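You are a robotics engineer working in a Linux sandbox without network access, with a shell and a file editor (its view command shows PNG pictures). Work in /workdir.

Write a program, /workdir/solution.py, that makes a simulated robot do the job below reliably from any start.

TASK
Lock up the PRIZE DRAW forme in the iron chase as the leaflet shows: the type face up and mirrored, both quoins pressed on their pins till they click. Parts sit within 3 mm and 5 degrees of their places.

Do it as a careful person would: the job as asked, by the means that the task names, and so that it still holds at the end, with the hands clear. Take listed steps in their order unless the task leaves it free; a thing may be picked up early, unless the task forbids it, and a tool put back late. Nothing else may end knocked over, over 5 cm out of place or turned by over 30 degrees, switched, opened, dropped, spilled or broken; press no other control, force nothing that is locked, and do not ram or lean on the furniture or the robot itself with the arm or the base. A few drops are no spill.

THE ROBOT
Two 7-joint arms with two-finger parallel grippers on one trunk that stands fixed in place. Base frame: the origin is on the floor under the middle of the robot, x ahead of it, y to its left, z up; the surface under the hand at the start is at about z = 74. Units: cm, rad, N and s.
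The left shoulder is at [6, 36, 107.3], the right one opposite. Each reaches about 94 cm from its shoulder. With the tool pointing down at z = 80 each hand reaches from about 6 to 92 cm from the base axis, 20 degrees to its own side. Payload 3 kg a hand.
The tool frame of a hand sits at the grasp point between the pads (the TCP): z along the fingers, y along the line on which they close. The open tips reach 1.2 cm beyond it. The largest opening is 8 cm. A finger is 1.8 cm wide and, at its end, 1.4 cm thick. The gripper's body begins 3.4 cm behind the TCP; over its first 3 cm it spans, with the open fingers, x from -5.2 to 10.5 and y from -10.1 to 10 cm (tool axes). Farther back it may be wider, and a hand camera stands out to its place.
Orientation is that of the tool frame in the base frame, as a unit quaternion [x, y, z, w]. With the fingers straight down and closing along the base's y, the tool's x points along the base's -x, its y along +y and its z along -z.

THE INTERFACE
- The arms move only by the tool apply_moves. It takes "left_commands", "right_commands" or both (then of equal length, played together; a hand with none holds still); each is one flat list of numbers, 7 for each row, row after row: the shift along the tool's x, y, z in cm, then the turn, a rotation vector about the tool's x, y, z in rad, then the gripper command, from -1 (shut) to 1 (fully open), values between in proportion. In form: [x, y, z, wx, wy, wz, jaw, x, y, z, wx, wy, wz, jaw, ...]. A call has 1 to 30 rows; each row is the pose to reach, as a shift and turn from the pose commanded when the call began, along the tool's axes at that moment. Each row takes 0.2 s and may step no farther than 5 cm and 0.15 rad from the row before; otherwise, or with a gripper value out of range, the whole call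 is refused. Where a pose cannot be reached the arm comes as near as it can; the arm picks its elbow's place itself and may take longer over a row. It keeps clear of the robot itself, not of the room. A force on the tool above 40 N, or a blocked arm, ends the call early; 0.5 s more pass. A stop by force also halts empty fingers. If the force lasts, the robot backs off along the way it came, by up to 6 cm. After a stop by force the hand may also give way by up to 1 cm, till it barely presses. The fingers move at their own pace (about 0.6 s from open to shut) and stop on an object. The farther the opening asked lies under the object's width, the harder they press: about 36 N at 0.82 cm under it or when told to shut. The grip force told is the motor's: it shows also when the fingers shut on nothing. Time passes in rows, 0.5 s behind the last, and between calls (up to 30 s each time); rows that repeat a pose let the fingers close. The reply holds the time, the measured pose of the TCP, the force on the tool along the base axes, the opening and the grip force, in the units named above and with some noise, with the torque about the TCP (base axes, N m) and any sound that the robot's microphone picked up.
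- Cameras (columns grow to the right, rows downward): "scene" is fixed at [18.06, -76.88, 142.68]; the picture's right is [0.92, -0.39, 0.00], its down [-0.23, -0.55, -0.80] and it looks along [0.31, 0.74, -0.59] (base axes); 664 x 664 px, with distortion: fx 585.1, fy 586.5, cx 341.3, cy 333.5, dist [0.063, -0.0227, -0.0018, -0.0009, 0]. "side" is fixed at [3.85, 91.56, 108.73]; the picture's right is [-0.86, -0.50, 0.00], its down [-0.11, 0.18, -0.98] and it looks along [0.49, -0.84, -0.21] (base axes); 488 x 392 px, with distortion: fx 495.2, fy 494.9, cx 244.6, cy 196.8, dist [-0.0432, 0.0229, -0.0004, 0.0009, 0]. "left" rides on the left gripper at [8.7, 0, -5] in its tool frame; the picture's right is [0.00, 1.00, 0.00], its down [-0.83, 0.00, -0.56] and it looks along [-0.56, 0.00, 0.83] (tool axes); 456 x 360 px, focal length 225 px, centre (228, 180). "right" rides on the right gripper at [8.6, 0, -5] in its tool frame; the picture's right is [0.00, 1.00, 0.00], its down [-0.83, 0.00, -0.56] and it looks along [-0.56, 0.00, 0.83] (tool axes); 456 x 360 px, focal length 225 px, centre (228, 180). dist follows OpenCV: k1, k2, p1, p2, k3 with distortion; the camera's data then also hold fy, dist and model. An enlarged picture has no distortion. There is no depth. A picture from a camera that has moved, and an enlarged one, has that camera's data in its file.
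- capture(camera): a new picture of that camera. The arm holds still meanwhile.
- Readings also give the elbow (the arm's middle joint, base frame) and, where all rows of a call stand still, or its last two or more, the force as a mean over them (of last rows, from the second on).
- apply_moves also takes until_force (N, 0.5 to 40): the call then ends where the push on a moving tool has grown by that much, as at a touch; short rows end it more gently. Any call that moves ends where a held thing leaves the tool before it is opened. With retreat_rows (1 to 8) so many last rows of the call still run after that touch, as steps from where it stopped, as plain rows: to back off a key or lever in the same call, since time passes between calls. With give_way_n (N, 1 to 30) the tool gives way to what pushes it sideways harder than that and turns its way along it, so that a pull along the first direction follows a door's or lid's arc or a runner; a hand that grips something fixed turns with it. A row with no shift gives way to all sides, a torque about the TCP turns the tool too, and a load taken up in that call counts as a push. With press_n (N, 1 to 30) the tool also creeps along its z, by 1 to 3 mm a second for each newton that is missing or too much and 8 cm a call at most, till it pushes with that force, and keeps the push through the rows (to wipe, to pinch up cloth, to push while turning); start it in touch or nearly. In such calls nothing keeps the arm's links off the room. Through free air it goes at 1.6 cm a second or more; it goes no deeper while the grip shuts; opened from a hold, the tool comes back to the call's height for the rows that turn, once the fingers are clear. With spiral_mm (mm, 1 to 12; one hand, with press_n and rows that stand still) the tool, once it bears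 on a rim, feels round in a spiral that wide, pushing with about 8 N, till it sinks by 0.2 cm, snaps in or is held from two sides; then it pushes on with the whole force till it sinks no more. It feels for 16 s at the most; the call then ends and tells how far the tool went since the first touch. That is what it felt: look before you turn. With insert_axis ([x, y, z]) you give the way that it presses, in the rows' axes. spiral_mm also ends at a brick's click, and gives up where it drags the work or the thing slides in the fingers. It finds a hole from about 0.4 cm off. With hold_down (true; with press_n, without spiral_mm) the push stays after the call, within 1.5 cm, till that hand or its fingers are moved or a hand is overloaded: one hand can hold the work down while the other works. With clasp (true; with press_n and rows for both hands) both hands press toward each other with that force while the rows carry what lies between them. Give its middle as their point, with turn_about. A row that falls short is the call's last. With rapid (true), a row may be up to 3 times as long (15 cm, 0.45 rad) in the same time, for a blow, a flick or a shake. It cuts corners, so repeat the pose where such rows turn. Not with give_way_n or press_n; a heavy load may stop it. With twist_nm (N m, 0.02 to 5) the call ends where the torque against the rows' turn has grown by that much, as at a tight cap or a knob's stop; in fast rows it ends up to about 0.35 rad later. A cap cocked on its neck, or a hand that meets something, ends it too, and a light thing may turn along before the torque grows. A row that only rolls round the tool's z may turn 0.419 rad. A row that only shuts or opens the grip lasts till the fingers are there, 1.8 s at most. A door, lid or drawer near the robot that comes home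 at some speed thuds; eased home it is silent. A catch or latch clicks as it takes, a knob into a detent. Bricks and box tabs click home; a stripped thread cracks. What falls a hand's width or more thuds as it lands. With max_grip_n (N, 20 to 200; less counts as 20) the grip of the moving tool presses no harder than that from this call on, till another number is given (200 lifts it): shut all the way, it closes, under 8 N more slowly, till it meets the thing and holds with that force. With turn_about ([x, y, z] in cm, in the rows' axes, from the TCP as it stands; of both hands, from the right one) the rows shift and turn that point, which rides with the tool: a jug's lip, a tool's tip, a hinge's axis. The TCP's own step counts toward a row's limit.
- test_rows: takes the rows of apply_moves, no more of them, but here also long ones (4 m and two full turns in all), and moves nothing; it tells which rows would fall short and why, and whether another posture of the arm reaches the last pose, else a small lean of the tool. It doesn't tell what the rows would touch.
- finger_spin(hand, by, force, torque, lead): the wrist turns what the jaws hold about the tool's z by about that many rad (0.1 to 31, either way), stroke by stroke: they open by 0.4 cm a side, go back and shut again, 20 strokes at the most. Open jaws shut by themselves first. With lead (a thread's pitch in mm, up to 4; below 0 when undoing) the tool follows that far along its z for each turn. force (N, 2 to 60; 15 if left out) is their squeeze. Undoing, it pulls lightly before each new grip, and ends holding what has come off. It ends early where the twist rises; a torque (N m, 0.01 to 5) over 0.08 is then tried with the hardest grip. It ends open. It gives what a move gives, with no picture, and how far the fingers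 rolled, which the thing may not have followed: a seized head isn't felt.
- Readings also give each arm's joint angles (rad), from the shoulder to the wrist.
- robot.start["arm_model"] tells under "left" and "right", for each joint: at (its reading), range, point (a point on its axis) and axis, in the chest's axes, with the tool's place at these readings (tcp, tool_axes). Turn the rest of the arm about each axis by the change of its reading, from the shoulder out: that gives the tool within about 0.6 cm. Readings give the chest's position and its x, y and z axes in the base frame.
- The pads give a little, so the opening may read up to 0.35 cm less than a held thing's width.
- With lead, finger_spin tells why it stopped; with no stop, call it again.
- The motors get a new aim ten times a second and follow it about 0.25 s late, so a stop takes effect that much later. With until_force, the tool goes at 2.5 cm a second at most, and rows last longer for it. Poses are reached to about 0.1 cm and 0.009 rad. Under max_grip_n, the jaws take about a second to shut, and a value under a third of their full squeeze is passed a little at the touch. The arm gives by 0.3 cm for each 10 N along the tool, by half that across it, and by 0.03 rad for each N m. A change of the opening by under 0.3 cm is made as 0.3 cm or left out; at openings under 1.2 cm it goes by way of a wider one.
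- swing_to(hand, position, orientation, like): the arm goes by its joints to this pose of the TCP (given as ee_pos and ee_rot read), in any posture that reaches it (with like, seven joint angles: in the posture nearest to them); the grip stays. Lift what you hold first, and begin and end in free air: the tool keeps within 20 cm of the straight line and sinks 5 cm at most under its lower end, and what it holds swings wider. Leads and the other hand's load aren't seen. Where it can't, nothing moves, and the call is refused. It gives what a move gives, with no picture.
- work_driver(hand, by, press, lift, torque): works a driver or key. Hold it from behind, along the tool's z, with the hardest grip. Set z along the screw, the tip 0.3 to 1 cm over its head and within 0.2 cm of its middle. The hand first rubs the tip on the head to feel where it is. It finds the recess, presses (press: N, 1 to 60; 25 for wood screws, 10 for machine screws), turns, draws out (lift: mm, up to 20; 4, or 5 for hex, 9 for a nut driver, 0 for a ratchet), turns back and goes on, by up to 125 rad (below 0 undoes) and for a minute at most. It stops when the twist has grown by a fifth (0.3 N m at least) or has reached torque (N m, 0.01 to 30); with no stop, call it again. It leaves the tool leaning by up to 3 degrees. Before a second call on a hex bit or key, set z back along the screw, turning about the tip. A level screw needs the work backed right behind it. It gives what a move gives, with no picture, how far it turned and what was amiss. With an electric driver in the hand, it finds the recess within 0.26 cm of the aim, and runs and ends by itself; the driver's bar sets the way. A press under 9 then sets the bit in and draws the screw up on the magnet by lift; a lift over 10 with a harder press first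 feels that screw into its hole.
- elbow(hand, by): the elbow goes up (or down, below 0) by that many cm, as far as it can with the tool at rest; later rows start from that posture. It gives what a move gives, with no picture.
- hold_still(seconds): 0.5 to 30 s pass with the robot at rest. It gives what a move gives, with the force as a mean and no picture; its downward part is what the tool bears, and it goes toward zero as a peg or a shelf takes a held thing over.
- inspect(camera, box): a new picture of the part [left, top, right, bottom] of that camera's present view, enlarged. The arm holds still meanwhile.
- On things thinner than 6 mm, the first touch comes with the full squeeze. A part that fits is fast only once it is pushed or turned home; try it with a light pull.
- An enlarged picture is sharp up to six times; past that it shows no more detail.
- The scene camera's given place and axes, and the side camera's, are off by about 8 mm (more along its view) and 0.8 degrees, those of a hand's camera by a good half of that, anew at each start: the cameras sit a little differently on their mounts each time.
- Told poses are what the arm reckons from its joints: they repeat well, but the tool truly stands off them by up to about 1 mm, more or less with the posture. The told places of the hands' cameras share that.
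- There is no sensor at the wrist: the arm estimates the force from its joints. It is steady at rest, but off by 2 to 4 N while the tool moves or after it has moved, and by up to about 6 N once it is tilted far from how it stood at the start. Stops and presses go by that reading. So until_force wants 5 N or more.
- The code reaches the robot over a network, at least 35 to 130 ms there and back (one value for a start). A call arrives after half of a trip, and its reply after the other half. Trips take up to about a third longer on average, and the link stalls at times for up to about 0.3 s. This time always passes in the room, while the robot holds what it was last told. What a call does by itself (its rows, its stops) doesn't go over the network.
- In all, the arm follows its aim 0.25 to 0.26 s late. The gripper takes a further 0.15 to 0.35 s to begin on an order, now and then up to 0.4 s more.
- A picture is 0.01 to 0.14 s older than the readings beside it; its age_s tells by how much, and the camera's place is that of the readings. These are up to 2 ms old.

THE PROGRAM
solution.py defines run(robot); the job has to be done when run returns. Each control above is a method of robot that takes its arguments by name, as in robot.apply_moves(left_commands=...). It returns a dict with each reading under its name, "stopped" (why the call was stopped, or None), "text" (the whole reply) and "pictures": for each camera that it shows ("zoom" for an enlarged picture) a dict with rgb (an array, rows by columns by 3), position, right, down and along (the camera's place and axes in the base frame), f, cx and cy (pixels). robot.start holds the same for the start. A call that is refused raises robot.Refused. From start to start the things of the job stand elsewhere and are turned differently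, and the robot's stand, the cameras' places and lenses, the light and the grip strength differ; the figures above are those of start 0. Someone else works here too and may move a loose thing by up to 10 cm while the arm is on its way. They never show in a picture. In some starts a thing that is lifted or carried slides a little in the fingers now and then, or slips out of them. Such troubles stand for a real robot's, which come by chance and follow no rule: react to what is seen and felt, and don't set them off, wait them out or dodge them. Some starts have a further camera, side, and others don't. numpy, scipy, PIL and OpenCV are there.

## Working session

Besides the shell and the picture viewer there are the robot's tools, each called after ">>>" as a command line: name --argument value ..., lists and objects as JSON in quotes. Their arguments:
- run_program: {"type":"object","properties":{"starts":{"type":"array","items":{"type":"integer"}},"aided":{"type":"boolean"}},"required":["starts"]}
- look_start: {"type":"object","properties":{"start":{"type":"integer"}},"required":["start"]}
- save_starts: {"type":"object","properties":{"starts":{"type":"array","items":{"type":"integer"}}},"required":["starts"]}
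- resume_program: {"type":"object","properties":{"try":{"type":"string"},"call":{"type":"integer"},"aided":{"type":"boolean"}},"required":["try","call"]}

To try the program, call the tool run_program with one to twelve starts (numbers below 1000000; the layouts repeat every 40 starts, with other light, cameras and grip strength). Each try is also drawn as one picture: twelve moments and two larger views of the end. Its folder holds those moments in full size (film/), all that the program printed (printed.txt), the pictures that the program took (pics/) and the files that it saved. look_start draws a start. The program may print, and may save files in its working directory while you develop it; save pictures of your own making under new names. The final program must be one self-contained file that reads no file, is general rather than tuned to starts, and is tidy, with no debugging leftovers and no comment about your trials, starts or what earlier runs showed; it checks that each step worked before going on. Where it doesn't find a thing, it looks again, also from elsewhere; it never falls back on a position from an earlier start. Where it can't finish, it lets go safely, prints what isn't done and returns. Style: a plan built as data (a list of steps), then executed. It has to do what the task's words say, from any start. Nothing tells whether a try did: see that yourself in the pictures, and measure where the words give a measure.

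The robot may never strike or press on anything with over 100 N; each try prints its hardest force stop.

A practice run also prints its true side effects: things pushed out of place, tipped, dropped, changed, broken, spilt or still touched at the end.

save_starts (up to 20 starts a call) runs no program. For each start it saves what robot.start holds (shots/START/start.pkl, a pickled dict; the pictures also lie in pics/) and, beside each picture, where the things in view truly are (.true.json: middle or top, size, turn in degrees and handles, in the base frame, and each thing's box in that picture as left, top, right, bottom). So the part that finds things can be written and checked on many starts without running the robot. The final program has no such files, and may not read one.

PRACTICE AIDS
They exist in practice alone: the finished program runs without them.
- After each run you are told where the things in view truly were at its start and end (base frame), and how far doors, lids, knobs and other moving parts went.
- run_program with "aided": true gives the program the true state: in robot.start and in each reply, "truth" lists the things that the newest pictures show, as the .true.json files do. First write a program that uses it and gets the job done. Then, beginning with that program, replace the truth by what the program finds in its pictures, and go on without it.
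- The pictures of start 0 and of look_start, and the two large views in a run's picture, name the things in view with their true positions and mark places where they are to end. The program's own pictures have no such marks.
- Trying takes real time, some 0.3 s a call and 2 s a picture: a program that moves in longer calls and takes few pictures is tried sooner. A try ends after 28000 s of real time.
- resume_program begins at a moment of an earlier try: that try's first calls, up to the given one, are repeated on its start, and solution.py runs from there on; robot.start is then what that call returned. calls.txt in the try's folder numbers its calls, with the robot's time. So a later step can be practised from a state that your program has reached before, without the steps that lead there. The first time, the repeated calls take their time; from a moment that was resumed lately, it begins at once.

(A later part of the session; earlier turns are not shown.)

```bash
cd /workdir && sed -n 335,350p src/p1_model.py; sed -n 1,42p src/p2_vision.py; cat src/p3_bench.py
```

```text
    'short bar': Shape((2.11, 11.42, SPACE_HEIGHT), 'red', twins=(X, Y, Z)),
    'reglet': Shape((17.8, 1.27, SPACE_HEIGHT), 'maple', twins=(X, Y, Z)),
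    'long quoin': Shape((5.39, QUOIN_WIDTH, QUOIN_HEIGHT), 'brass', [HOLE, *GROOVES * [250, 1]], twins=[Z]),
    'short quoin': Shape((QUOIN_WIDTH, 3.98, QUOIN_HEIGHT), 'brass', [HOLE, *np.flip(GROOVES * [183, 1])], twins=[Z]),
})
CHASE = ChaseShape()
STONE = Pattern((78.0, 30.86, 0.1), 'iron', 'brown', mirror=X, margin=1.0, borders=[
    ((0, -15.43, 0), (39, -15.43, 0), Z, -Y), ((39, -15.43, 0), (39, 15.43, 0), Z, X),
    ((39, 15.43, 0), (0, 15.43, 0), Z, Y)])
LEAFLET = Pattern((42.2, 20.0, 0.1), 'paper', 'brown', mirror=X, margin=0.6, lighter=-1, borders=[
    ((0, 0, 0), (21.1, 0, 0), Z, -Y), ((21.1, 0, 0), (21.1, 6, 0), Z, X)])
LEAFLET_SLOPE, LEAFLET_HEIGHT = 1.09, 32.0
# The black pads of the open fingers as the hand's own camera sees them, in the tool's frame.
PADS = Pattern((2, 10, 2), 'black', None, mirror=Y, margin=0.2, lighter=1, borders=[
    ((0.87, 4.98, -0.45), (0.87, 4.98, 0.8), X, Y), ((-0.6, 4.81, -0.58), (0.65, 4.81, -0.58), -Z, Y),
    ((0.72, 4.15, 1.08), (0.72, 4.75, 1.08), X, Z), ((-0.83, 4.15, -0.52), (-0.83, 4.6, -0.52), -Z, -X)])


# ---------------------------------------------------------------- pictures

def band(value, zero, low, high, end):
    return np.minimum(ramp(value, zero, low), ramp(value, end, high))


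# How well a pixel suits a stuff, from its log brightness and its log ratios red / green and green / blue.
STUFFS = {
    'maple': lambda light, red, yellow: (ramp(yellow, 0.09, 0.18) * ramp(red, 0.02, 0.07)
                                         * band(yellow - red + 0.2 * light, -0.03, 0.05, 0.38, 0.6)),
    'brass': lambda light, red, yellow: np.maximum(ramp(yellow - red, 0.12, 0.3), 0.8 * ramp(light, 0.55, 0.75)),
    'brown': lambda light, red, yellow: band(red, 0.06, 0.11, 0.3, 0.4) * ramp(yellow - red + 0.2 * light, 0.17, 0.09),
    'red': lambda light, red, yellow: ramp(red - 0.5 * yellow, 0.17, 0.3),
    'metal': lambda light, red, yellow: ramp(red + yellow, 0.25, 0.14) * (0.6 + 0.4 * ramp(abs(light), 0.1, 0.25)),
    'iron': lambda light, red, yellow: ramp(red + yellow, 0.2, 0.1),
    'paper': lambda light, red, yellow: ramp(red, 0.12, 0.07) * ramp(light, 0.0, 0.25),
    'black': lambda light, red, yellow: ramp(red + yellow, 0.34, 0.22),
    'dark': lambda light, red, yellow: ramp(light, 0, -0.4),
}


def tones(rgb):
    """Log brightness and the log ratios red / green and green / blue."""
    return np.log(rgb + 10) @ np.float32([[1 / 3, 1, 0], [1 / 3, -1, 1], [1 / 3, 0, -1]])


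def finger_solids(tool, opening):
    """Each finger as its tip, its sloping shank and its root."""
    gap = opening / 2
    return [block(tool, (-wide, side * (gap + inner), low), (wide, side * (gap + outer), high))
            for side in (-1, 1) for wide, inner, outer, low, high in
            ((0.9, 0, 1.38, -0.7, 1.2), (1.0, 0.7, 2.0, -1.7, -0.7), (1.05, 1.1, 2.65, -3.4, -1.7))]


def read_map(shares, pixels):
    """The values, from 0 to 1, that a map of bytes has at the pixels."""
    return cv2.remap(shares, np.float32(pixels), None, cv2.INTER_LINEAR, borderValue=64) / np.float32(255)


def camera_pose(picture):


# ---------------------------------------------------------------- what is known of the bench

STOCK = Counter(list(SHAPES) + ['R', 'long bar', 'short bar'])
# Directions of a part that may point upward.
FACE_UP = ((0, 0, 2),)
LEANING = tuple((x, y, 2) for x, y in itertools.product((-1, 0, 1), repeat=2) if x or y)
ON_ITS_SIDE = tuple((x, y, z) for x, y in ((2, 0), (-2, 0), (0, 2), (0, -2)) for z in (0, 1)) + ((0, 0, -2),)
SURE, LIKELY = 0.55, 0.3
GRID = 4


@dataclass(eq=False)
class Part:
    """A thing of the job. Its score is 0 from the time it is handled until it has been seen again."""
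    kind: str
    pose: np.ndarray
    score: float = 0.0
    views: tuple = ()

    @property
    def shape(self):
        return SHAPES[self.kind]

    @property
    def box(self):
        return Box(self.pose, self.shape.half)

    @property
    def skin(self):
        return carry(self.pose, self.shape.skin)

    @property
    def is_face_up(self):
        return max((self.pose @ twin)[2, 2] for twin in self.shape.twins) > 0.7

    @property
    def credit(self):
        """The score, discounted where the face that tells the parts apart is turned away."""
        return self.score * (1.0 if self.is_face_up or len(self.shape.twins) == 4 else 0.7)

    def off(self, pose):
        """How far its corners are from where they would be at that pose."""
        corners = CORNERS * self.shape.half
        return min(np.linalg.norm(carry(self.pose @ twin, corners) - carry(pose, corners), axis=1).max()
                   for twin in self.shape.twins)

    def lookalikes(self, kinds):
        """What else it could be: a letter of like width, either way round, or the same part rolled over."""
        half = self.shape.half
        if self.kind in LETTERS:
            guesses = [Part(kind, self.pose @ turn(angle * Z)) for kind in kinds for angle in (0, PI)
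                       if kind in LETTERS and abs(SHAPES[kind].half[0] - half[0]) < 0.25]
        else:
            guesses = [Part(self.kind, self.pose @ turn(quarter * PI / 2 * (half == half.max()))) for quarter in range(4)]
        return [guess for guess in guesses if guess.kind != self.kind or self.off(guess.pose) > 0.01]

    def clashes(self, box):
        return box.distance(carry(self.pose, 0.6 * self.shape.skin)).min() < -0.15


class Bench:
    """The chase, the stone under it, the leaflet and the parts. The origin of the stone is the middle of its top."""

    def __init__(self):
        self.chase = self.stone = self.leaflet = None
        self.loose, self.forme = [], []

    def move_chase(self, pose):
        for part in self.forme:
            part.pose = pose @ inverse(self.chase) @ part.pose
        self.chase = pose

    def follow_chase(self, view, point, screens=()):
        """The chase is loose on the stone: find where it stands now, best of all near the point."""
        screens = [*screens, *[part.box.grown(-0.05) for part in self.forme + self.loose]]
        score, pose = fit(CHASE, self.chase, [view], (0.2, 0.2, 0.05, 1e-4, 1e-4, 0.015), screens, riders=self.forme)
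        if score < LIKELY:
            turns = [turned(self.chase, angle * Z) for angle in np.arange(-0.42, 0.43, 0.035)]
            elsewhere = find(CHASE, [view], where(self.chase), turns, 11)
            score, pose = elsewhere if elsewhere[0] > score + 0.2 else (score, pose)
        print('   chase', round(score, 2), where(pose) - where(self.chase), round(turn_between(self.chase, pose)[2], 4))  # DEBUG
        if score > LIKELY / 2:
            self.move_chase(sunk(pose, pose[2, 3] - self.chase[2, 3], where(pose) + view.eye - point))

    def table(self):
        return block(self.stone, (-70, -STONE.half[1] - 3.4, -STONE_THICKNESS - 4),
                     (STONE.half[0] + 4.8, 45, -STONE_THICKNESS))

    def slab(self):
        return block(self.stone, -STONE.half * [1, 1, 0], STONE.half * [1, 1, 0] - STONE_THICKNESS * Z)

    def stand(self):
        return block(self.leaflet, (-LEAFLET.half[0], 0, 0), (LEAFLET.half[0], LEAFLET_HEIGHT, -18))

    def supports(self, but=None):
        forme = [part.box for part in self.forme if part is not but]
        return [self.table(), self.slab()] + CHASE.solids(self.chase) + forme

    def solids(self, but=None):
        """Everything that a hand or a carried part could hit, or that could hide something."""
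        if self.leaflet is None:
            return []
        loose = [part.box for part in self.loose if part is not but]
        return self.supports(but) + CHASE.pins(self.chase) + [self.stand()] + loose

    def settle(self, part):
        """Let the part sink onto what is under its middle."""
        sole = carry(part.pose, 0.5 * part.shape.skin) * [1, 1, 0] + part.skin[:, 2].min() * Z
        part.pose = shift(-height_over(sole, self.supports()) * Z) @ part.pose

    def refit(self, part, views, slacks=FINE):
        """Fit a part to the views: as one that lies flat on what is under it, unless it plainly leans."""
        shape, reach = part.shape, part.shape.radius + 3
        supports = [box.grown([-0.2, -0.2, 0]) for box in near(self.supports(part), where(part.pose), reach)]
        others = near([self.stand()] + [each.box for each in self.loose if each is not part], where(part.pose), reach)
        screens = [box.grown([0.1, 0.1, -0.08]) for box in supports] + [box.grown(0.15) for box in others]

        def gap_under(points, boxes):
            """A box that the points reach deep into is beside them, not under them."""
            return min([gap for box in boxes if (gap := height_over(points, [box])) > -0.7], default=np.inf)

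        def lying_flat(pose):
            level = levelled(pose)
            points = carry(level, shape.skin)
            gap = gap_under(points, supports)
            middle = np.r_[level[:2, 3], points[:, 2].min()] + CORNERS * [0.45, 0.45, 0]
            if slope(pose) < 0.2 and gap < 0.7 and gap_under(middle, supports) < gap + 0.1:
                return fit(shape, sunk(level, gap, views[0].eye), views, LEVEL, screens, slacks)
            return 0.0, pose

        fits = [lying_flat(part.pose)]
        if fits[0][0] < 0.75:
            score, pose = fit(shape, part.pose, views, FREE, screens, slacks)
            rests = ramp(abs(gap_under(carry(pose, shape.skin), supports + others)), 2.0, 0.3)
            fits += [lying_flat(pose), (score * rests * (0.7 + 0.3 * ramp(slope(pose), 0.05, 0.25)), pose)]
        (part.score, part.pose), part.views = max(fits, key=FIRST), views
        return part

    def second_guess(self, part, views):
        """Take the part for a lookalike if the views, one by one, speak for that. Tells whether they do."""
        screens = [box.grown(-0.08) for box in near(self.solids(part), where(part.pose), part.shape.radius + 3)]
        guesses = [Part(part.kind, part.pose)] + (part.lookalikes(self.unset()) if part.is_face_up else [])
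        for guess in guesses:
            guess.score = sum(fit(guess.shape, guess.pose, [view], (0.3, 0.3, 0.1, 0.01, 0.01, 0.1), screens)[0]
                              / view.pixel_size(where(part.pose)) for view in views)
        best = max(guesses, key=lambda guess: guess.credit)
        print('   rival', max([guess.credit for guess in guesses[1:]], default=0) / guesses[0].credit)  # DEBUG
        part.kind, part.pose = best.kind, best.pose
        return best is not guesses[0]

    def admit(self, part):
        """Note the part as loose. If that makes one too many of its kind, the least certain other one was a mistake."""
        self.loose = [other for other in self.loose if other is not part]
        if part.kind not in self.missing():
            namesakes = [other for other in self.loose if other.kind == part.kind]
            self.loose.remove(min(namesakes, key=lambda other: other.score))
        self.loose.append(part)

    def is_there(self, part, views):
        """Do the views show the part about where it is thought to be? Where they are clear, its pose is brought up."""
        pose, score, earlier = part.pose, part.score, part.views
        seen = self.refit(part, views).score
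        if seen < SURE or slope(part.pose) > 0.01:
            part.pose, part.score = pose, score
        part.views = earlier
        return seen > LIKELY / 2

    def guesses(self, kind, views, places, ups):
        """The likeliest ways for a part of this kind to lie near the places, each of which comes with a view."""
        shape, hits, drafts = SHAPES[kind], [], []
        for place, view in places:
            if view.hints_at(shape.stuff, place):
                hits += [(*hit, view) for hit in search(shape, view, place, shape.attitudes(ups), GRID / 2)]
        supports = [box.grown([-0.4, -0.4, 0]) for box in self.supports()]
        for hint, pose, view in sorted(hits, key=lambda hit: -hit[0]):
            if hint < 0.45 or len(drafts) == (150 if shape.is_bar else 30):
                break
            gap = height_over(carry(pose, shape.skin), supports)
            part = Part(kind, sunk(pose, np.clip(gap, -3, 3), view.eye))
            alike = [other for other in drafts if length(where(other.pose) - where(part.pose)) < 0.4]
            if all(part.off(other.pose) > 0.4 for other in alike) and self.has_room_for(part):
                part.score = hint + fit(shape, part.pose, [view], slacks=FINE[::2])[0]
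                drafts.append(part)
        drafts.sort(key=lambda part: -part.score)
        return [self.refit(part, best_views(views, where(part.pose))) for part in drafts[:4 + 4 * STOCK[kind]]]

    def discover(self, views, places, enough=SURE):
        """Add the missing parts that the views plainly show near these places. Gives all guesses, the best first."""
        found = []
        places = [(place, view) for place in places for view in best_views(views, place)[:1] if view.merit(place)]
        for ups in (FACE_UP, LEANING, ON_ITS_SIDE):
            taken = self.taken()
            places = [(place, view) for place, view in places if not near(taken, place, 0.3)]
            found += [part for kind in self.missing() for part in self.guesses(kind, views, places, ups)]
            found.sort(key=lambda part: -part.credit)
            for part in found:
                if part.credit > enough and part.is_face_up and part.kind in self.missing() and self.has_room_for(part):
                    self.loose.append(part)
        return found

    def recognise(self, views, place):
        """Add the part that these close views show at the place, whatever its kind and whichever way up."""
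        found, places = [], [(place, view) for view in views]
        for kinds in (self.missing(), self.unset()):
            for ups in (FACE_UP, LEANING, ON_ITS_SIDE):
                if all(part.credit < 0.7 for part in found):
                    found += [part for kind in kinds for part in self.guesses(kind, views, places, ups)]
        part = max(found, key=lambda part: part.credit + 0.08 * (part.kind in self.missing()), default=None)
        print('   recognise', place, *([part.kind, part.score, part.is_face_up, slope(part.pose)] if part else []))  # DEBUG
        if part and part.score > (LIKELY + SURE) / 2:
            self.admit(part)

    def taken(self):
        return [self.stand()] + [part.box for part in self.loose + self.forme]

    def has_room_for(self, part):
        return not any(map(part.clashes, near(self.taken(), where(part.pose), part.shape.radius)))

    def unset(self):
        return STOCK - Counter(part.kind for part in self.forme)

    def missing(self):
        return self.unset() - Counter(part.kind for part in self.loose)

    def places(self):
        """A grid over the stone and round it, at the height of a part's middle."""
        return carry(self.stone, [(x, y, 0.7) for x in range(-53, 46, GRID) for y in range(-18, 28, GRID)])


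def near(boxes, point, reach):
    return [box for box in boxes if box.distance(point) < reach]


def height_over(points, boxes):
    """How far the points could sink together before one of them meets a box's top."""
    return min([(points[:, 2] - box.top(points)).min() for box in boxes], default=np.inf)


def sunk(pose, by, eye):
    """The pose lowered along the line of sight, so that it stays where it is in the picture."""
    ray = where(pose) - eye
    return shift(ray * by / -ray[2]) @ pose


def best_views(views, point):
    return sorted(views, key=lambda view: -view.merit(point))[:4]
```

```bash
cd /workdir && cat src/p4_hand.py src/p5_look.py
```

```text
# ---------------------------------------------------------------- the hands

class Setback(Exception):
    """A move or a check did not turn out as planned."""


DOWN = turn(PI * Y)
WIDE_OPEN, FINGER_WIDTH, FINGER_THICKNESS = 8.0, 1.8, 1.38
TIP, WRIST = 1.2, -20.7  # along the tool's z
BODY_POINTS = np.vstack([carry(box.pose, skin(box.half, step)) for step, box in (
    (1.0, block(np.eye(4), (-2.1, -10.2, -3.4), (2.1, 10.2, -6.5))),
    (1.6, block(np.eye(4), (-3.1, -10.3, -6.5), (3.1, 10.3, -10.0))),
    (1.2, block(np.eye(4), (-5.2, -1.9, -3.9), (-2.7, 1.9, -8.0))),
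    (1.2, block(np.eye(4), (6.7, -1.4, -3.3), (10.7, 1.4, -7.2))),
    (4.0, block(np.eye(4), (-8.0, -8.0, -10.0), (8.0, 8.0, -28.0))))])


@functools.cache
def finger_points(opening):
    return np.vstack([carry(box.pose, skin(box.half, 0.47)) for box in finger_solids(np.eye(4), opening)])


def clearance(points, boxes):
    return min([box.distance(points).min() for box in boxes], default=np.inf)


def pointing(place, yaw, lean=0 * X):
    """The pose of a tool that points down, turned by a yaw and then leaned by a level rotation vector."""
    return shift(place) @ turn(lean) @ turn(yaw * Z) @ DOWN


class Hand:
    """One arm with its gripper and camera. 'aim' is the pose last commanded, 'pose' the one last measured."""

    def __init__(self, robot, name):
        self.robot, self.name = robot, name
        self.side = 1 if name == 'left' else -1
        self.clicks = 0
        self.read(robot.start)
        self.aim, self.jaws = self.pose, WIDE_OPEN
        model, self.lens = robot.start['arm_model'][name], robot.start['pictures'][name]
        self.shoulder = robot.start['chest position'] + np.array(model['point'][1]) @ robot.start['chest axes']
        self.roll_middle, self.roll_play = self.side * np.mean(model['range'][6]), np.ptp(model['range'][6]) / 2
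        self.camera = inverse(self.pose) @ camera_pose(self.lens)
        self.mount, self.tint = np.eye(4), None
        self.load = self.grip = None
        self.rest = pointing(self.shoulder + [36, 12 * self.side, 0], -0.8 * self.side)

    def read(self, reply):
        self.reply = reply
        self.pose = shift(reply[self.name + '_ee_pos'])
        self.pose[:3, :3] = Rotation.from_quat(reply[self.name + '_ee_rot']).as_matrix()
        self.opening, self.joints = reply[self.name + '_width'], reply[self.name + '_joint angles']
        self.clicks += any(sound in str(reply.get('heard')) for sound in ('snap', 'click'))

    def strain(self, pose):
        """0 where the arm reaches the pose with ease, 1 near the end of its reach or of its wrist's roll.

        A loaded hand may go a little farther, so that what was planned stays possible if the part sits a bit off.
        """
        shoulder = carry(inverse(pose), self.shoulder) - WRIST * Z
        stretch = math.hypot(shoulder[2], length(shoulder[:2]) - 8.8)
        elbow = 0.55 * shoulder + pose[2, :3] * math.sqrt(max(0.0, 36 ** 2 - (stretch / 2) ** 2))
        roll = abs(wrap(heading(elbow) - self.roll_middle))
        strain = max(0.0, (stretch - 63) / 7, (30 - stretch) / 7, (roll - self.roll_play + 0.55) / 0.3)
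        return strain * (0.88 if self.load else 1.0)

    def course(self, start, end, pace=4.5):
        """The poses of the rows from one pose to another, turning the way round that the wrist allows."""
        ends = []
        for pose in (start, end):
            lean = unit(np.cross(-Z, pose[:3, 2])) * math.acos(min(1.0, -pose[2, 2]))
            middle = heading(where(pose) - self.shoulder) + self.roll_middle
            ends.append(np.r_[where(pose), middle + wrap(heading(-(turn(-lean) @ pose)[:3, 0]) - middle), lean])
        change = ends[1] - ends[0]
        rows = math.ceil(max(length(change[:3]) / pace, length(change[3:]) / min(0.125, pace / 6), 0.1))
        return [pointing(row[:3], row[3], row[4:]) for row in np.linspace(*ends, rows + 1)[1:]]

    def move(self, *goals, pace=4.5, opening=None, pause=0, **options):
        """Go through the goals. Tells whether a touch ended the move."""
        self.jaws = self.jaws if opening is None else min(opening, WIDE_OPEN)
        poses = [pose for start, end in zip((self.aim, *goals), goals) for pose in self.course(start, end, pace)]
        poses += poses[-1:] * pause
        for rows in np.array_split(np.array(poses), math.ceil(len(poses) / 22)):
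            steps = [np.r_[where(step), turn_between(np.eye(4), step), self.jaws / 4 - 1]
                     for step in inverse(self.aim) @ rows]
            lag = where(self.aim) - where(self.pose)
            self.read(self.robot.apply_moves(**{self.name + '_commands': np.round(steps, 5).ravel().tolist()},
                                             **options))
            stopped = self.reply['stopped'] or ''
            if 'as was asked' in stopped:
                self.aim = nearest_on([self.aim, *rows], where(self.pose))
                return True
            if stopped or 'out of reach' in self.reply['text']:
                self.aim = self.pose
                raise Setback(stopped or 'a pose was out of reach')
            self.aim = moved_to(rows[-1], where(self.pose) + lag) if 'press_n' in options else rows[-1]
        return False

    def creep(self, *goals, pace=0.5):
        """Go slowly and stop at a touch. Gives how far short of the last goal that was."""
        self.move(*goals, pace=pace, until_force=8)
        return length(where(goals[-1]) - where(self.aim))

    def descend(self, *goals, pace=0.5):
        """Creep from rest in free air. Touches leave the commanded pose in some doubt; here the readings amend it."""
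        self.aim = between(self.aim, self.pose, 0.5)
        return self.creep(*goals, pace=pace)

    def set_jaws(self, opening):
        self.move(self.aim, opening=opening)

    def shuts_on(self, width):
        """Shut the jaws. Tells whether they met a thing of that width; if not, they open again."""
        before = self.jaws
        self.set_jaws(0)
        print('   width', self.opening - width)  # DEBUG
        if -0.4 < self.opening - width < 0.25:
            return True
        self.set_jaws(before)
        return False

    def raise_elbow(self):
        """The elbow wanders sideways as the hand goes about; left so, it would wind the shoulder up to a stop."""
        arm = unit(carry(self.pose, WRIST * Z) - self.shoulder)
        hinge = unit(np.cross(arm, self.reply[self.name + '_elbow'] - self.shoulder))
        if hinge @ unit(np.cross(arm, Z)) < math.cos(0.4):
            with contextlib.suppress(self.robot.Refused):
                self.read(self.robot.elbow(hand=self.name, by=20))

    @property
    def is_parked(self):
        return length(where(self.aim) - where(self.rest)) < 1

    @property
    def is_wound_up(self):
        return abs(self.joints[2]) > 1.5

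    def unwind(self):
        """Swing back to the posture of the start. This needs free air all round."""
        self.read(self.robot.swing_to(hand=self.name, position=where(self.aim).tolist(),
                                      orientation=Rotation.from_matrix(self.aim[:3, :3]).as_quat().tolist(),
                                      like=list(self.robot.start[self.name + '_joint angles'])))

    def points(self, pose):
        """Points all over the hand and what it holds."""
        load = [carry(self.grip, self.load.shape.skin)] if self.load else []
        return carry(pose, np.vstack([BODY_POINTS, finger_points(round(self.jaws, 1)), *load]))

    def view(self, point=None, span=None):
        """A picture that reaches at least 'span' to all sides of the point, or the camera's whole field."""
        size = np.array(self.lens['rgb'].shape[1::-1])
        middle, half = size / 2, size / 2
        if point is not None:
            local = carry(inverse(self.pose @ self.camera @ self.mount), point)
            half = half * np.clip(span * length(local) / local[2] ** 2 * self.lens['f'] / half[1], 1 / 6, 1)
            middle = np.clip(local[:2] / local[2] * self.lens['f'] + middle, half, size - half)
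        box = np.rint(np.r_[middle - half, middle + half]).astype(int).tolist()
        picture = self.robot.inspect(camera=self.name, box=box)['pictures']['zoom']
        return View(picture, camera_pose(picture) @ inverse(self.camera), self.opening, self.mount, self.tint)


def nearest_on(poses, point):
    """The pose on the line through the poses that is nearest to the point."""
    found = []
    for start, end in zip(poses, poses[1:]):
        way = where(end) - where(start)
        share = np.clip((point - where(start)) @ way / (way @ way + 1e-9), 0, 1)
        found.append(between(start, end, share))
    return min(found, key=lambda pose: length(where(pose) - point))


# ---------------------------------------------------------------- getting about and looking

TABLE_HEIGHT = 74.0
GAZE = 0.45  # the angle between the tool's z and a line of sight that passes well clear of the fingers


class Surveyor:
    """Moves the hands about over the bench and keeps what is known of it up to date."""

    def __init__(self, robot):
        self.robot = robot
        self.hands = [Hand(robot, 'right'), Hand(robot, 'left')]
        self.hand = None
        self.bench = Bench()

    def use(self, hand):
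        """Give the bench to this hand; the other one waits at its own side."""
        if not self.other(hand).is_parked:
            self.park(self.other(hand))
        self.hand = hand
        return hand

    def other(self, hand):
        return self.hands[hand is self.hands[0]]

    def park(self, hand):
        self.travel(hand, hand.rest)
        if hand.is_wound_up:
            print('   unwind', hand.name, hand.joints)  # DEBUG
            hand.unwind()

    def travel(self, hand, goal, opening=None):
        """Go to the goal through free air, by the lowest way that keeps the hand and its load clear."""
        other = self.other(hand)
        solids = self.bench.solids() + ([Box(other.pose @ other.grip, other.load.shape.half)] if other.load else [])
        margin = min(1.6, *[clearance(hand.points(pose), solids) - 0.1 for pose in (hand.aim, goal)])
        for up, back in ((0, 0), (3, 0), (7, 0), (4, 7), (12, 6), (8, 15), (20, 12)):
            height = max(hand.aim[2, 3], goal[2, 3], min(hand.aim[2, 3], goal[2, 3]) + up)
            stops = [moved_to(pose, [pose[0, 3] - back, pose[1, 3], height]) for pose in (hand.aim, goal) if up]
            route = [hand.aim, *stops, goal]
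            poses = [pose for start, end in zip(route, route[1:]) for pose in hand.course(start, end, 2.0)]
            if all(clearance(hand.points(pose), solids) > margin for pose in poses):
                hand.raise_elbow()
                hand.move(*route[1:], opening=opening)
                return
        raise Setback('no clear way for the hand')

    def look(self, point, span, distance=22.0, lean=0.1, yaws=None, hands=None):
        """A view of the point's surroundings from this distance, so far off the vertical; None if out of reach."""
        solids, stances = self.bench.solids(), []
        for hand in hands or self.hands:
            for yaw in np.arange(16) * PI / 8 if yaws is None else yaws:
                pose = shift(point) @ turn(yaw * Z) @ turn((GAZE - lean) * Y) @ DOWN
                pose = pose @ shift(-where(hand.camera) - distance * turn(-GAZE * Y)[:3, 2])
                if hand.strain(pose) < 1 and clearance(hand.points(pose), solids) > 2.5:
                    cost = len(hand.course(hand.aim, pose)) + 12 * hand.strain(pose) + 60 * (hand is not self.hand)
                    stances.append((cost, hand, pose))
        for _, hand, pose in sorted(stances, key=FIRST)[:3]:
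            with contextlib.suppress(Setback):
                self.travel(self.use(hand), pose, WIDE_OPEN)
                return hand.view(point, span)
        return self.look(point, span, distance, lean + 0.2, None, hands) if yaws is None and lean < 0.8 else None

    def look_round(self, point, span, distance, lean, sides, hand):
        """Views of the point from several sides, one after the other."""
        first = heading(-self.hand.aim[:3, 0])
        for yaws in np.linspace(0, 2 * PI, 5 * sides, endpoint=False).reshape(sides, 5):
            view = self.look(point, span, distance, lean, first + yaws[:3] - yaws[1] + yaws[0], [hand])
            if view:
                yield view

    def find_chase(self):
        turns = [turn(Z * (angle - PI / 2)) for angle in np.arange(-0.5, 0.51, 0.035)]
        for x, y in ((57, 6), (67, 6), (55, -10), (50, 20)):
            centre = np.array([x, y, TABLE_HEIGHT + STONE_THICKNESS + FLOOR_THICKNESS])
            view = self.look(centre, 40, 40, 0.2)
            score, self.bench.chase = find(CHASE, [view], centre, turns, 16, (1, 1, 1, 1e-4, 1e-4, 0.3))
            if score > LIKELY:
                return
        raise Setback('the chase is nowhere to be seen')

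    def calibrate(self, hand):
        """Find how the hand's camera sits, and its colour cast."""
        inward = (hand.shoulder - where(self.bench.chase)) * [1, 1, 0]
        nearer = max(0.0, length(inward) - 68)
        point = where(self.bench.chase) + nearer * unit(inward)
        for distance, lean in ((24, 0.3), (28, 0.15), (22, 0.45)):
            pairs = [(hand.view(where(hand.pose), 4.0), view)
                     for view in self.look_round(point, 14 + nearer, distance, lean, 5, hand)]
            if len(pairs) > 2:
                mount, chase, agree = find_mount(*map(list, zip(*pairs)), self.bench.chase)
                if agree:
                    floor = carry(chase, 0.6 * skin(INNER + 0.01, 3))
                    colours = np.vstack([view.sample(view.project(floor)[None])[0] for _, view in pairs])
                    hand.mount, hand.tint, self.bench.chase = mount, np.median(tones(colours), 0)[1:], chase
                    return
        raise Setback(f'the {hand.name} camera gives no steady view of the chase')

    def survey(self, frame):
        """Close and wide views of the whole stone, beginning at the side of the hand that is out."""
        close, wide = [], []
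        for number, x in enumerate(np.array([-38, -19, 0, 19, 38]) * self.hand.side - 2):
            for y in (-8, 12)[::(-1) ** number]:
                view = self.look(carry(frame, [x, y, 1]), 14, 33, 0.0, hands=[self.hands[int(x < 0)]])
                if view:
                    close.append(view)
                    wide += [self.hand.view()] if y > 0 else []
        return close, wide

    def take_stock(self):
        """Find the chase, the stone, the leaflet and the parts."""
        bench = self.bench
        self.use(self.hands[1])
        self.find_chase()
        for hand in self.hands[::-1]:
            self.calibrate(self.use(hand))
        close, wide = self.survey(bench.chase)
        turns = [turned(bench.chase, angle * Z) for angle in np.arange(-0.42, 0.43, 0.035)]
        on_stone, bench.stone = find(STONE, wide, where(bench.chase) - FLOOR_THICKNESS * Z, turns, 10, FLAT)
        on_paper, bench.leaflet = find(LEAFLET, wide, carry(bench.stone, [0, 22, -STONE_THICKNESS]),
                                       turns @ turn(LEAFLET_SLOPE * X), 18, FLAT)
        print('scores', on_stone, on_paper)  # DEBUG
        if min(on_stone, on_paper) < LIKELY / 2:
            raise Setback('the stone or the leaflet is nowhere to be seen')
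        self.identify(close + wide, bench.places())

    def examine(self, point, span):
        """Find out from close by what lies at the point."""
        hand = min(self.hands, key=lambda hand: length(hand.shoulder - point) + 8 * hand.is_parked)
        views = list(self.look_round(point, span, 14 + span, 0.7, 4, self.use(hand)))
        if len(views) < 3:
            views += filter(None, [self.look(point, span, hands=[hand])])
        self.bench.recognise(views, point)

    def identify(self, views, places, enough=SURE):
        """Account for the missing parts near these places. What does not score enough is examined from close by."""
        examined = []
        for part in self.bench.discover(views, places, enough):
            point = where(part.pose)
            if self.bench.missing() and self.bench.has_room_for(part) and part.score > 0.1 and len(examined) < 8:
                if all(length(point - other) > 2.5 for other in examined):
                    examined.append(point)
                    self.examine(point, part.shape.radius + 2.5)

    def hunt(self, point):
        """Look for what is missing: round the point where it was seen last, then all over the bench."""
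        bench = self.bench
        view = self.look(np.r_[point[:2], bench.stone[2, 3] + 1], 15, 30, 0.0)
        if view:
            views = [view, self.hand.view()]
            for part in [part for part in bench.loose if length((where(part.pose) - point)[:2]) < 15]:
                if not bench.is_there(part, views):
                    bench.loose.remove(part)
            self.identify(views, [place for place in bench.places() if length((place - point)[:2]) < 15], enough=1)
        if bench.missing():
            self.identify(sum(self.survey(bench.stone), []), bench.places())
```

```bash
cd /workdir && cat src/p6_plan.py
```

```text
# ---------------------------------------------------------------- the plan

@dataclass(eq=False)
class Step:
    """A part and the place of its middle in the chase. A quoin has a thrust: the way in which it locks the forme."""
    kind: str
    place: np.ndarray
    thrust: np.ndarray = None

    @property
    def on_pin(self):
        return self.thrust is not None

    @property
    def spans_chase(self):
        return SHAPES[self.kind].half[0] > INNER[0] - 1


def line(left, head, *kinds):
    """Steps that set the parts side by side from a left edge on, with their upper edges at 'head'."""
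    for kind in kinds:
        half = SHAPES[kind].half
        yield Step(kind, np.array([left, head, 0]) + half * [1, -1, 1])
        left += 2 * half[0]


def quoin(kind, pin, thrust):
    return Step(kind, pin + QUOIN_HEIGHT / 2 * Z, thrust)


TYPE_LEFT = -INNER[0] + 2 * SHAPES['short bar'].half[0]
TYPE_HEAD = INNER[1] - 2 * SHAPES['long bar'].half[1]
MEASURE, LEADING, _ = 2 * SHAPES['reglet'].half

# Left and right are as seen from the foot of the chase, so the lines read from right to left.
PLAN = [
    *line(-INNER[0], INNER[1], 'long bar'),
    *line(-INNER[0], TYPE_HEAD, 'short bar'),
    *line(TYPE_LEFT, TYPE_HEAD, 'star', *reversed('PRIZE')),
    *line(TYPE_LEFT, TYPE_HEAD - BODY, 'reglet'),
    *line(TYPE_LEFT, TYPE_HEAD - BODY - LEADING, 'quad', *reversed('DRAW')),
    *line(TYPE_LEFT + MEASURE, TYPE_HEAD, 'short bar'),
    *line(-INNER[0], TYPE_HEAD - 2 * BODY - LEADING, 'long bar'),
    quoin('long quoin', FOOT_PIN, thrust=Y),
    quoin('short quoin', SIDE_PIN, thrust=-X),
]


# ---------------------------------------------------------------- choosing how to take, set down and push

HOVER, LIFT = 6.0, 4.2  # how far the empty hand stops short of a part, and how high a part is carried
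RELEASE = 0.4  # how much wider than a part the jaws open to let go
LEAD = 0.35  # a part comes down this far from its neighbours and is then slid up to them
FLOAT = 0.18  # the least height at which a part is let go
OVERSHOOT = 0.16
PACK = Y - X  # all is packed toward the head and the left


def cheapest(options, work_out):
    """Options are (least cost, arguments); work_out gives (further cost, result) or None. Gives the best of those."""
    best = None
    for cost, *arguments in sorted(options, key=FIRST):
        if best and cost >= best[0]:
            break
        found = work_out(*arguments)
        if found and (not best or cost + found[0] < best[0]):
            best = cost + found[0], found[1]
    return best


def lean_of(tool):
    return math.acos(np.clip(-tool[2, 2], -1, 1))


def width_in(grip, shape):
    return 2 * shape.half[np.argmax(abs(grip[1, :3]))]


def manner(hand, grip):
    """The same for grips that differ only a little."""
    return hand, lie(grip), *np.rint(where(grip))


def lie(pose):
    """The same for poses that are turned nearly alike."""
    return tuple(np.rint(pose[:3, :3]).flat)


def sole_height(pose, shape):
    return carry(pose, CORNERS * shape.half)[:, 2].min()


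def room_among(solids, tool, opening):
    """The fingers' distance from the solids; below zero also where the hand's body comes too near."""
    room = clearance(carry(tool, finger_points(round(opening, 1))), near(solids, where(tool), opening / 2 + 4))
    return room if room < 0.1 or clearance(carry(tool, BODY_POINTS), solids) > 0.4 else -1.0


@functools.cache
def grips(shape, *up):
    """(cost, the part's pose in the tool's frame) for the ways to take a shape from the side 'up'."""
    found, up = [], np.array(up)
    for closing in np.vstack([np.eye(3), -np.eye(3)]):
        if closing @ up or abs(closing) @ shape.half > 3:
            continue
        frame, along = np.eye(4), np.cross(up, closing)
        frame[:3, :3] = np.c_[along, closing, -up]
        reach, top = abs(along) @ shape.half, abs(up) @ shape.half
        offsets = {reach - 0.45, max(0.0, reach - 0.95), *(np.arange(5) * reach / 5 * (reach > 3))}
        offsets |= {-offset for offset in offsets}
        pitches = (0, -0.2, 0.2, -0.38, 0.38, 0.6, 0.75)
        for offset, depth, pitch in itertools.product(offsets, (1.2, 0.95, 0.7), pitches):
            tool = shift(offset * along + (top - depth) * up) @ frame @ turn(pitch * Y) @ shift(-TIP * Z)
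            rest = reach - abs(offset)
            cost = abs(offset) / reach + 0.5 * (rest < 0.9) + 2 * (rest > 7.5) + 6 * (1.3 - depth) ** 2
            found.append((cost, inverse(tool)))
    return found


class Landing:
    """The ways to bring a part down at its place in the chase, or short of it where it can be pushed there."""

    def __init__(self, planner, part, step):
        self.planner, self.part, self.step, self.chase = planner, part, step, planner.bench.chase
        self.solids = near(planner.bench.solids(part), carry(self.chase, step.place), part.shape.radius + 5)
        self.lead, self.shorts, self.known = 0 * X, [0 * X], {}
        if not step.on_pin:
            self.lead, gaps = -LEAD * PACK, (0, 0.55, 1.0, 1.6, 1.8)
            self.shorts = list(filter(self.fits, [x * X - y * Y for x in gaps for y in gaps]))

    def fits(self, short):
        """Is there room for the part so far short of its place, and behind it for a finger?"""
        step = self.step
        body = step.place + short + self.lead * [not step.spans_chase, 1, 1] + FLOAT * Z + self.part.shape.skin
        behind = body + (FINGER_WIDTH + 0.05 - LEAD) * np.sign(short) + PIN_HEIGHT * Z
        return (clearance(carry(self.chase, body), self.solids) > (-0.05 if step.spans_chase else 0.12)
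                and clearance(carry(self.chase, behind), self.solids) > -0.05)

    def __call__(self, hand, grip):
        """(cost, the tool's poses) for the part held like this, or None."""
        options, width = [], width_in(grip, self.part.shape)
        for hold in (twin @ inverse(grip) for twin in self.part.shape.twins):
            tool = self.chase @ shift(self.step.place) @ hold
            if lean_of(tool) < 0.7 and hand.strain(tool) < 1 and not (self.step.on_pin and width > QUOIN_WIDTH):
                cost = 4 * lean_of(tool) + 2 * hand.strain(tool)
                options += [(cost + 0.5 * (abs(short) + (short != 0)).sum(), hold, width, short) for short in self.shorts]
        return cheapest(options, self.recall)

    def recall(self, hold, width, short):
        key = (*hold.round(3).flat, *short)
            self.known[key] = self.course(hold, width, short)

    def course(self, hold, width, short):
        """The part goes as deep as the fingers allow, and drops the rest of the way when it is let go."""
        step, place, drop = self.step, self.step.place + short, FLOAT
        pad = np.array([-0.1, -0.1, 0.15] if step.on_pin else [0.17, 0.17, 0.15])
        for at, opening in ((place + self.lead, width), (place, width + RELEASE)):
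            tool = self.chase @ shift(at) @ hold
            under = [box.grown(pad) for box in near(self.solids, where(tool), opening / 2 + 4)]
            drop = max(drop, -height_over(carry(tool, finger_points(round(opening, 1))), under))
        entry = shift(place + self.lead + drop * Z)
        end = shift(place - self.lead / LEAD * OVERSHOOT * (short == 0) + drop * Z)
        if drop > (PIN_HEIGHT - 0.25 if step.on_pin else 1.05):
            return None
        poses = self.wedging(drop) if step.on_pin else self.dipping(entry, end, hold, drop) if step.spans_chase else [entry, end]
        if poses and self.planner.room(self.chase @ shift(place + drop * Z) @ hold, width, self.part) > 0.1:
            return 4 * drop ** 2, [self.chase @ pose @ hold for pose in poses]
        return None

    def dipping(self, entry, end, hold, drop):
        """A bar as long as the chase: its left end dips in first and finds the wall."""
        reach, low = self.part.shape.half[0], min(drop, 0.45)
        rest, tilt = (drop - low) / (reach + hold[0, 3]), (WALL_HEIGHT + 0.45 - low) / (2 * reach)
        return rest < tilt and [shift((low - drop) * Z) @ turned(pose, -angle * Y, where(pose) - reach * X)
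                                for pose, angle in ((entry, tilt), (end, tilt), (end, rest))]

    def wedging(self, drop):
        """A quoin: tilted, its lowest edge enters the narrow slot and drives the forme tight; upright, it sinks."""
        place, thrust = self.step.place, self.step.thrust
        edge = place * [1, 1, 0] + QUOIN_WIDTH / 2 * thrust
        stations = (-0.3, 1.3, 0.22), (0.22, 1.3, 0.22), (0.22, 1.15, 0), (0, 1.0, 0), (0, drop, 0)
        return [shift(ahead * thrust + height * Z) @ turned(shift(place), tilt * np.cross(Z, thrust), edge)
                for ahead, height, tilt in stations]


@dataclass(eq=False)
class Grasp:
    hand: Hand
    part: Part
    grip: np.ndarray
    tool: np.ndarray
    opening: float


class Planner:
    """Works out moves that keep the fingers and the hand's body clear of all that is on the bench.

    What has been tried in the present step costs more the next time, so that no failure is repeated for ever.
    """

    def __init__(self, bench, hands):
        self.bench, self.hands = bench, hands
        self.tried = Counter()

    def room(self, tool, opening, but=None):
        return room_among(near(self.bench.solids(but), where(tool), 24), tool, opening)

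    def approach(self, hand, part, grip):
        """(cost, grasp). The tool may stand a little askew to the part: the jaws then draw the part square."""
        def work_out(play, skew):
            tool, opening = tip @ turn(skew * X) @ shift(-TIP / 2 * Z), width_in(grip, part.shape) + play
            if room_among(solids, tool, opening) > 0.13 + 0.08 * play and hand.strain(tool) < 1:
                return 0, Grasp(hand, part, grip, tool, opening)
            return None

        tip = part.pose @ inverse(grip) @ shift(TIP / 2 * Z)
        solids = near(self.bench.solids(), where(tip), 24)
        return cheapest([(1 / play - 1 / 1.7 + 5 * abs(skew), play, skew)
                         for play in (1.7, 1.1, 0.7, 0.45) for skew in (0, -0.26, 0.26)], work_out)

    def grasp(self, part, purpose):
        """(cost, grasp) for the best grasp that serves the purpose, which gives (cost, way) for a hand and a grip."""
        def work_out(hand, grip):
            taken = self.approach(hand, part, grip)
            served = taken and purpose(hand, grip)
            return served and (taken[0] + served[0], taken[1])

        options = []
        for cost, grip in grips(part.shape, *np.rint(upper_axis(part.pose) @ part.pose[:3, :3])):
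            tool = part.pose @ inverse(grip)
            options += [(cost + 2 * lean_of(tool) + 2 * hand.strain(tool) + self.tried[manner(hand, grip)], hand, grip)
                        for hand in self.hands if lean_of(tool) < 1.1 and hand.strain(tool) < 1]
        return cheapest(options, work_out)

    def grasps(self, part, step):
        """(cost, grasp) or None for each way to the chase: straight, by a spot on the stone, after being turned over."""
        landing = Landing(self, part, step)
        yield self.grasp(part, landing) if part.is_face_up else None
        if part.shape.is_bar and not part.is_face_up:
            yield None
            yield self.grasp(part, functools.partial(self.handover, landing))
        else:
            yield self.grasp(part, functools.partial(self.laying, part, self.stages(part, step)))
        is_face_down = part.pose[2, 2] < -0.7 and not part.is_face_up
        attitudes = [turn(PI / 2 * axis) for axis in (X, -X, Y, -Y)] if is_face_down else [levelled(part.pose)]
        for attitude in sorted(attitudes, key=lambda attitude: -sole_height(attitude, part.shape)):
            spots = self.spots(part, moved_to(attitude, 0 * X))[:120]
            yield self.grasp(part, functools.partial(self.laying, part, spots))

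    def spots(self, part, attitude):
        """Free and level places on the stone where the part could lie that way up; the roomy and near ones first."""
        stone, slab, solids, found = self.bench.stone, self.bench.slab(), self.bench.solids(part), []
        corners = CORNERS * (part.shape.half + 0.6)
        for x, y in itertools.product(range(-33, 34, 3), range(-12, 13, 3)):
            place = carry(stone, [x, y, 0])
            around = near(solids, place, part.shape.radius + 9)
            floor = -height_over(place[None], around)
            if floor > FLOOR_THICKNESS + 0.2 or length((place - where(part.pose))[:2]) < 2:
                continue
            things = [box for box in around if box.top(where(box.pose)) > place[2] + floor + 0.2]
            for yaw in np.arange(8) * PI / 4:
                pose = shift(place + (floor - sole_height(attitude, part.shape)) * Z) @ turn(yaw * Z) @ attitude
                room = clearance(carry(pose, part.shape.skin), things)
                if room > 1.2 and np.isfinite(slab.top(carry(pose, corners))).all():
                    way = length(place - where(part.pose)) + abs(x)
                    found.append((12 / min(room, 9) + 0.03 * way + 2 * self.tried[lie(pose)], pose))
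        return [pose for _, pose in sorted(found, key=FIRST)]

    def stages(self, part, step):
        """The spots from which a hand could take the part into the chase."""
        def work_out(hand, grip):
            landed = landing(hand, grip)
            return landed and (landed[0], (hand, inverse(grip), width_in(grip, part.shape) + 1.7))

        landing = Landing(self, part, step)
        onward = [found[1] for hand in self.hands
                  if (found := cheapest([(cost, hand, grip) for cost, grip in grips(part.shape, *Z)], work_out))]
        good = (pose for pose in self.spots(part, np.eye(4))
                if any(hand.strain(pose @ hold) < 0.7 and self.room(pose @ hold, opening, part) > 0.3
                       for hand, hold, opening in onward))
        return list(itertools.islice(good, 120))

    def laying(self, part, spots, hand, grip):
        """(cost, the tool's pose) to let the part go over one of the spots. It may tip over the last bit by itself."""
        def work_out(twin, short):
            rest = moved_to(spots[0], 0 * X)
            held = turned(rest @ twin, short * unit(np.cross((rest @ twin @ inverse(grip))[:3, 2], -Z)))
            floor = sole_height(rest, part.shape)
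            tool = shift((floor - sole_height(held, part.shape) + FLOAT) * Z) @ held @ inverse(grip)
            if carry(tool, BODY_POINTS)[:, 2].min() > floor + 0.45 and carry(tool, fingers)[:, 2].min() > floor + 0.25:
                for pose in spots @ inverse(rest) @ tool:
                    if hand.strain(pose) < 0.8 and self.room(pose, opening, part) > 0.2:
                        return 0, pose
            return None

        opening = width_in(grip, part.shape) + 3 * RELEASE
        fingers = finger_points(round(opening, 1))
        leans = [(lean_of(spot @ twin @ inverse(grip)), twin) for spot in spots[:1] for twin in part.shape.twins]
        return cheapest([(2 * lean + 5 * short, twin, short) for lean, twin in leans
                         for short in (0, 0.2, 0.35, 0.45, 0.55) if 0 <= lean - short < 0.9], work_out)

    def handover(self, landing, giver, grip):
        """(cost, (the giver's pose, the taker's grip)) to pass a bar to the other hand, which takes its other sides.

        The bar lies from left to right before the chest; one hand leans forward by 45 degrees and the other back.
        """
        taker, shape = self.hands[giver is self.hands[0]], landing.part.shape
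        middle = (giver.shoulder + taker.shoulder) / 2 * [1, 1, 0] + [40, 5 * giver.side, self.bench.stone[2, 3] + 16]
        tools = [pointing(middle, -giver.side * PI / 2, lean * Y) for lean in (-PI / 4, PI / 4)]

        def work_out(tool, hold):
            landed = landing(taker, hold)
            return landed[0] if landed else 8, (tool, hold)

        options = []
        for cost, hold in grips(shape, *Z) + grips(shape, *-Z) if abs(grip[1, 2]) > 0.9 else ():
            facing = grip @ inverse(hold)
            if facing[0, 0] < -0.99 and facing[0, 3] < -9:
                options += [(cost + 2 * strain, tool, hold) for tool in tools if lean_of(tool @ facing) < 1
                            and (strain := max(giver.strain(tool), taker.strain(tool @ facing))) < 1]
        return cheapest(options, work_out)

    def effort(self, hand, tool):
        return 2 * hand.strain(tool) + 0.02 * len(hand.course(hand.aim, tool)) + hand.is_parked

    def push(self, part, step, way):
        """(hand, opening, start, end) to push the part up to its neighbours in this direction of the chase."""
        chase, half, across = self.bench.chase, part.shape.half, abs(np.cross(Z, way))
        face = (step.place - way * half) * [1, 1, 0]
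        outline, breadth = carry(inverse(chase), part.skin) - face, across @ half
        lags = [(outline[outline @ across * side > 0.5 * breadth] @ -way).max(initial=0) for side in (-1, 1)]
        hindmost = 0.6 * (lags[1] - lags[0]) / max(0.4, *lags)

        def work_out(hand, opening, tool, behind):
            start, end = (chase @ shift(by * way) @ tool for by in (-behind, OVERSHOOT))
            room = min(self.room(start, opening), 0.1 + self.room(chase @ shift(-0.3 * way) @ tool, opening, part))
            return (0.3 / min(room, 0.35) - 0.85, (hand, opening, start, end)) if room > 0.12 else None

        options = []
        for quarter, opening, side, height, gap in itertools.product(
                range(4), (0, 3.2), (0, -0.5, 0.5, -1.7, 1.7, -4, 4, -8, 8), (0.4, 1.05, 1.5), (0.4, 0.25, 0.15)):
            tool = pointing(0 * X, quarter * PI / 2)
            is_flat = abs(tool[:3, 1] @ way) > 0.5
            astray = abs(side / breadth - hindmost)
            if abs(side) < 0.7 * breadth and astray < 0.6 and height < 2 * half[2] - 0.5 and (is_flat or not opening):
                reach = opening / 2 + FINGER_THICKNESS if is_flat else FINGER_WIDTH / 2
                tool = moved_to(tool, face + side * across - reach * way + (height + TIP) * Z)
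                behind = gap + (outline[abs(outline @ across - side) < 1.7] @ -way).max(initial=0)
                options += [(4 * astray + 0.3 * (height + opening) + self.effort(hand, chase @ tool),
                             hand, opening, tool, behind) for hand in self.hands if hand.strain(chase @ tool) < 1]
        found = cheapest(options, work_out)
        return found and found[1]

    def touch(self, part, stroke=0 * X):
        """(hand, pose) that puts the shut fingers on top of the part, with room to go on by the stroke."""
        def work_out(hand, tool):
            room = min(self.room(shift(share * stroke) @ tool, 0, part) for share in (0, 0.5, 1))
            return (0, (hand, tool)) if room > 0.1 else None

        options = []
        for back, quarter, pitch in itertools.product((0, 0.5, 1.0), range(4), (0, 0.35, -0.35)):
            point = where(part.pose) - back * unit(stroke)
            tool = pointing(point, heading(part.pose[:3, np.argmax(part.shape.half)]) + quarter * PI / 2) @ turn(pitch * Y)
            tool = shift(-height_over(carry(tool, finger_points(0)), [part.box, self.bench.table()]) * Z) @ tool
            options += [(2 * back + 5 * abs(pitch) + self.effort(hand, tool), hand, tool) for hand in self.hands
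                        if max(hand.strain(tool), hand.strain(shift(stroke) @ tool)) < 1]
        found = cheapest(options, work_out)
        return found and found[1]

    def way_out(self, part):
        """The stroke over the bench that gives a hemmed-in part the most room."""
        floor = sole_height(part.pose, part.shape)
        waist = part.skin[part.skin[:, 2] > floor + 0.3]
        things = [box for box in self.bench.solids(part) if box.top(where(box.pose)) > floor + 0.3]

        def gain(stroke):
            rooms = [min(3.0, clearance(waist + share * stroke, things)) for share in (0.3, 0.6, 1)]
            return sum(rooms) - 0.05 * length(where(part.pose) + stroke - where(self.bench.chase))

        strokes = [size * bearing(angle) for angle in np.arange(16) * PI / 8 for size in (0.3, 0.6, 1, 1.7, 2.6)]
        table = self.bench.table().grown([-0.6, -0.6, 0])
        return max((stroke for stroke in strokes if np.isfinite(table.top(where(part.pose) + stroke))), key=gain)
```

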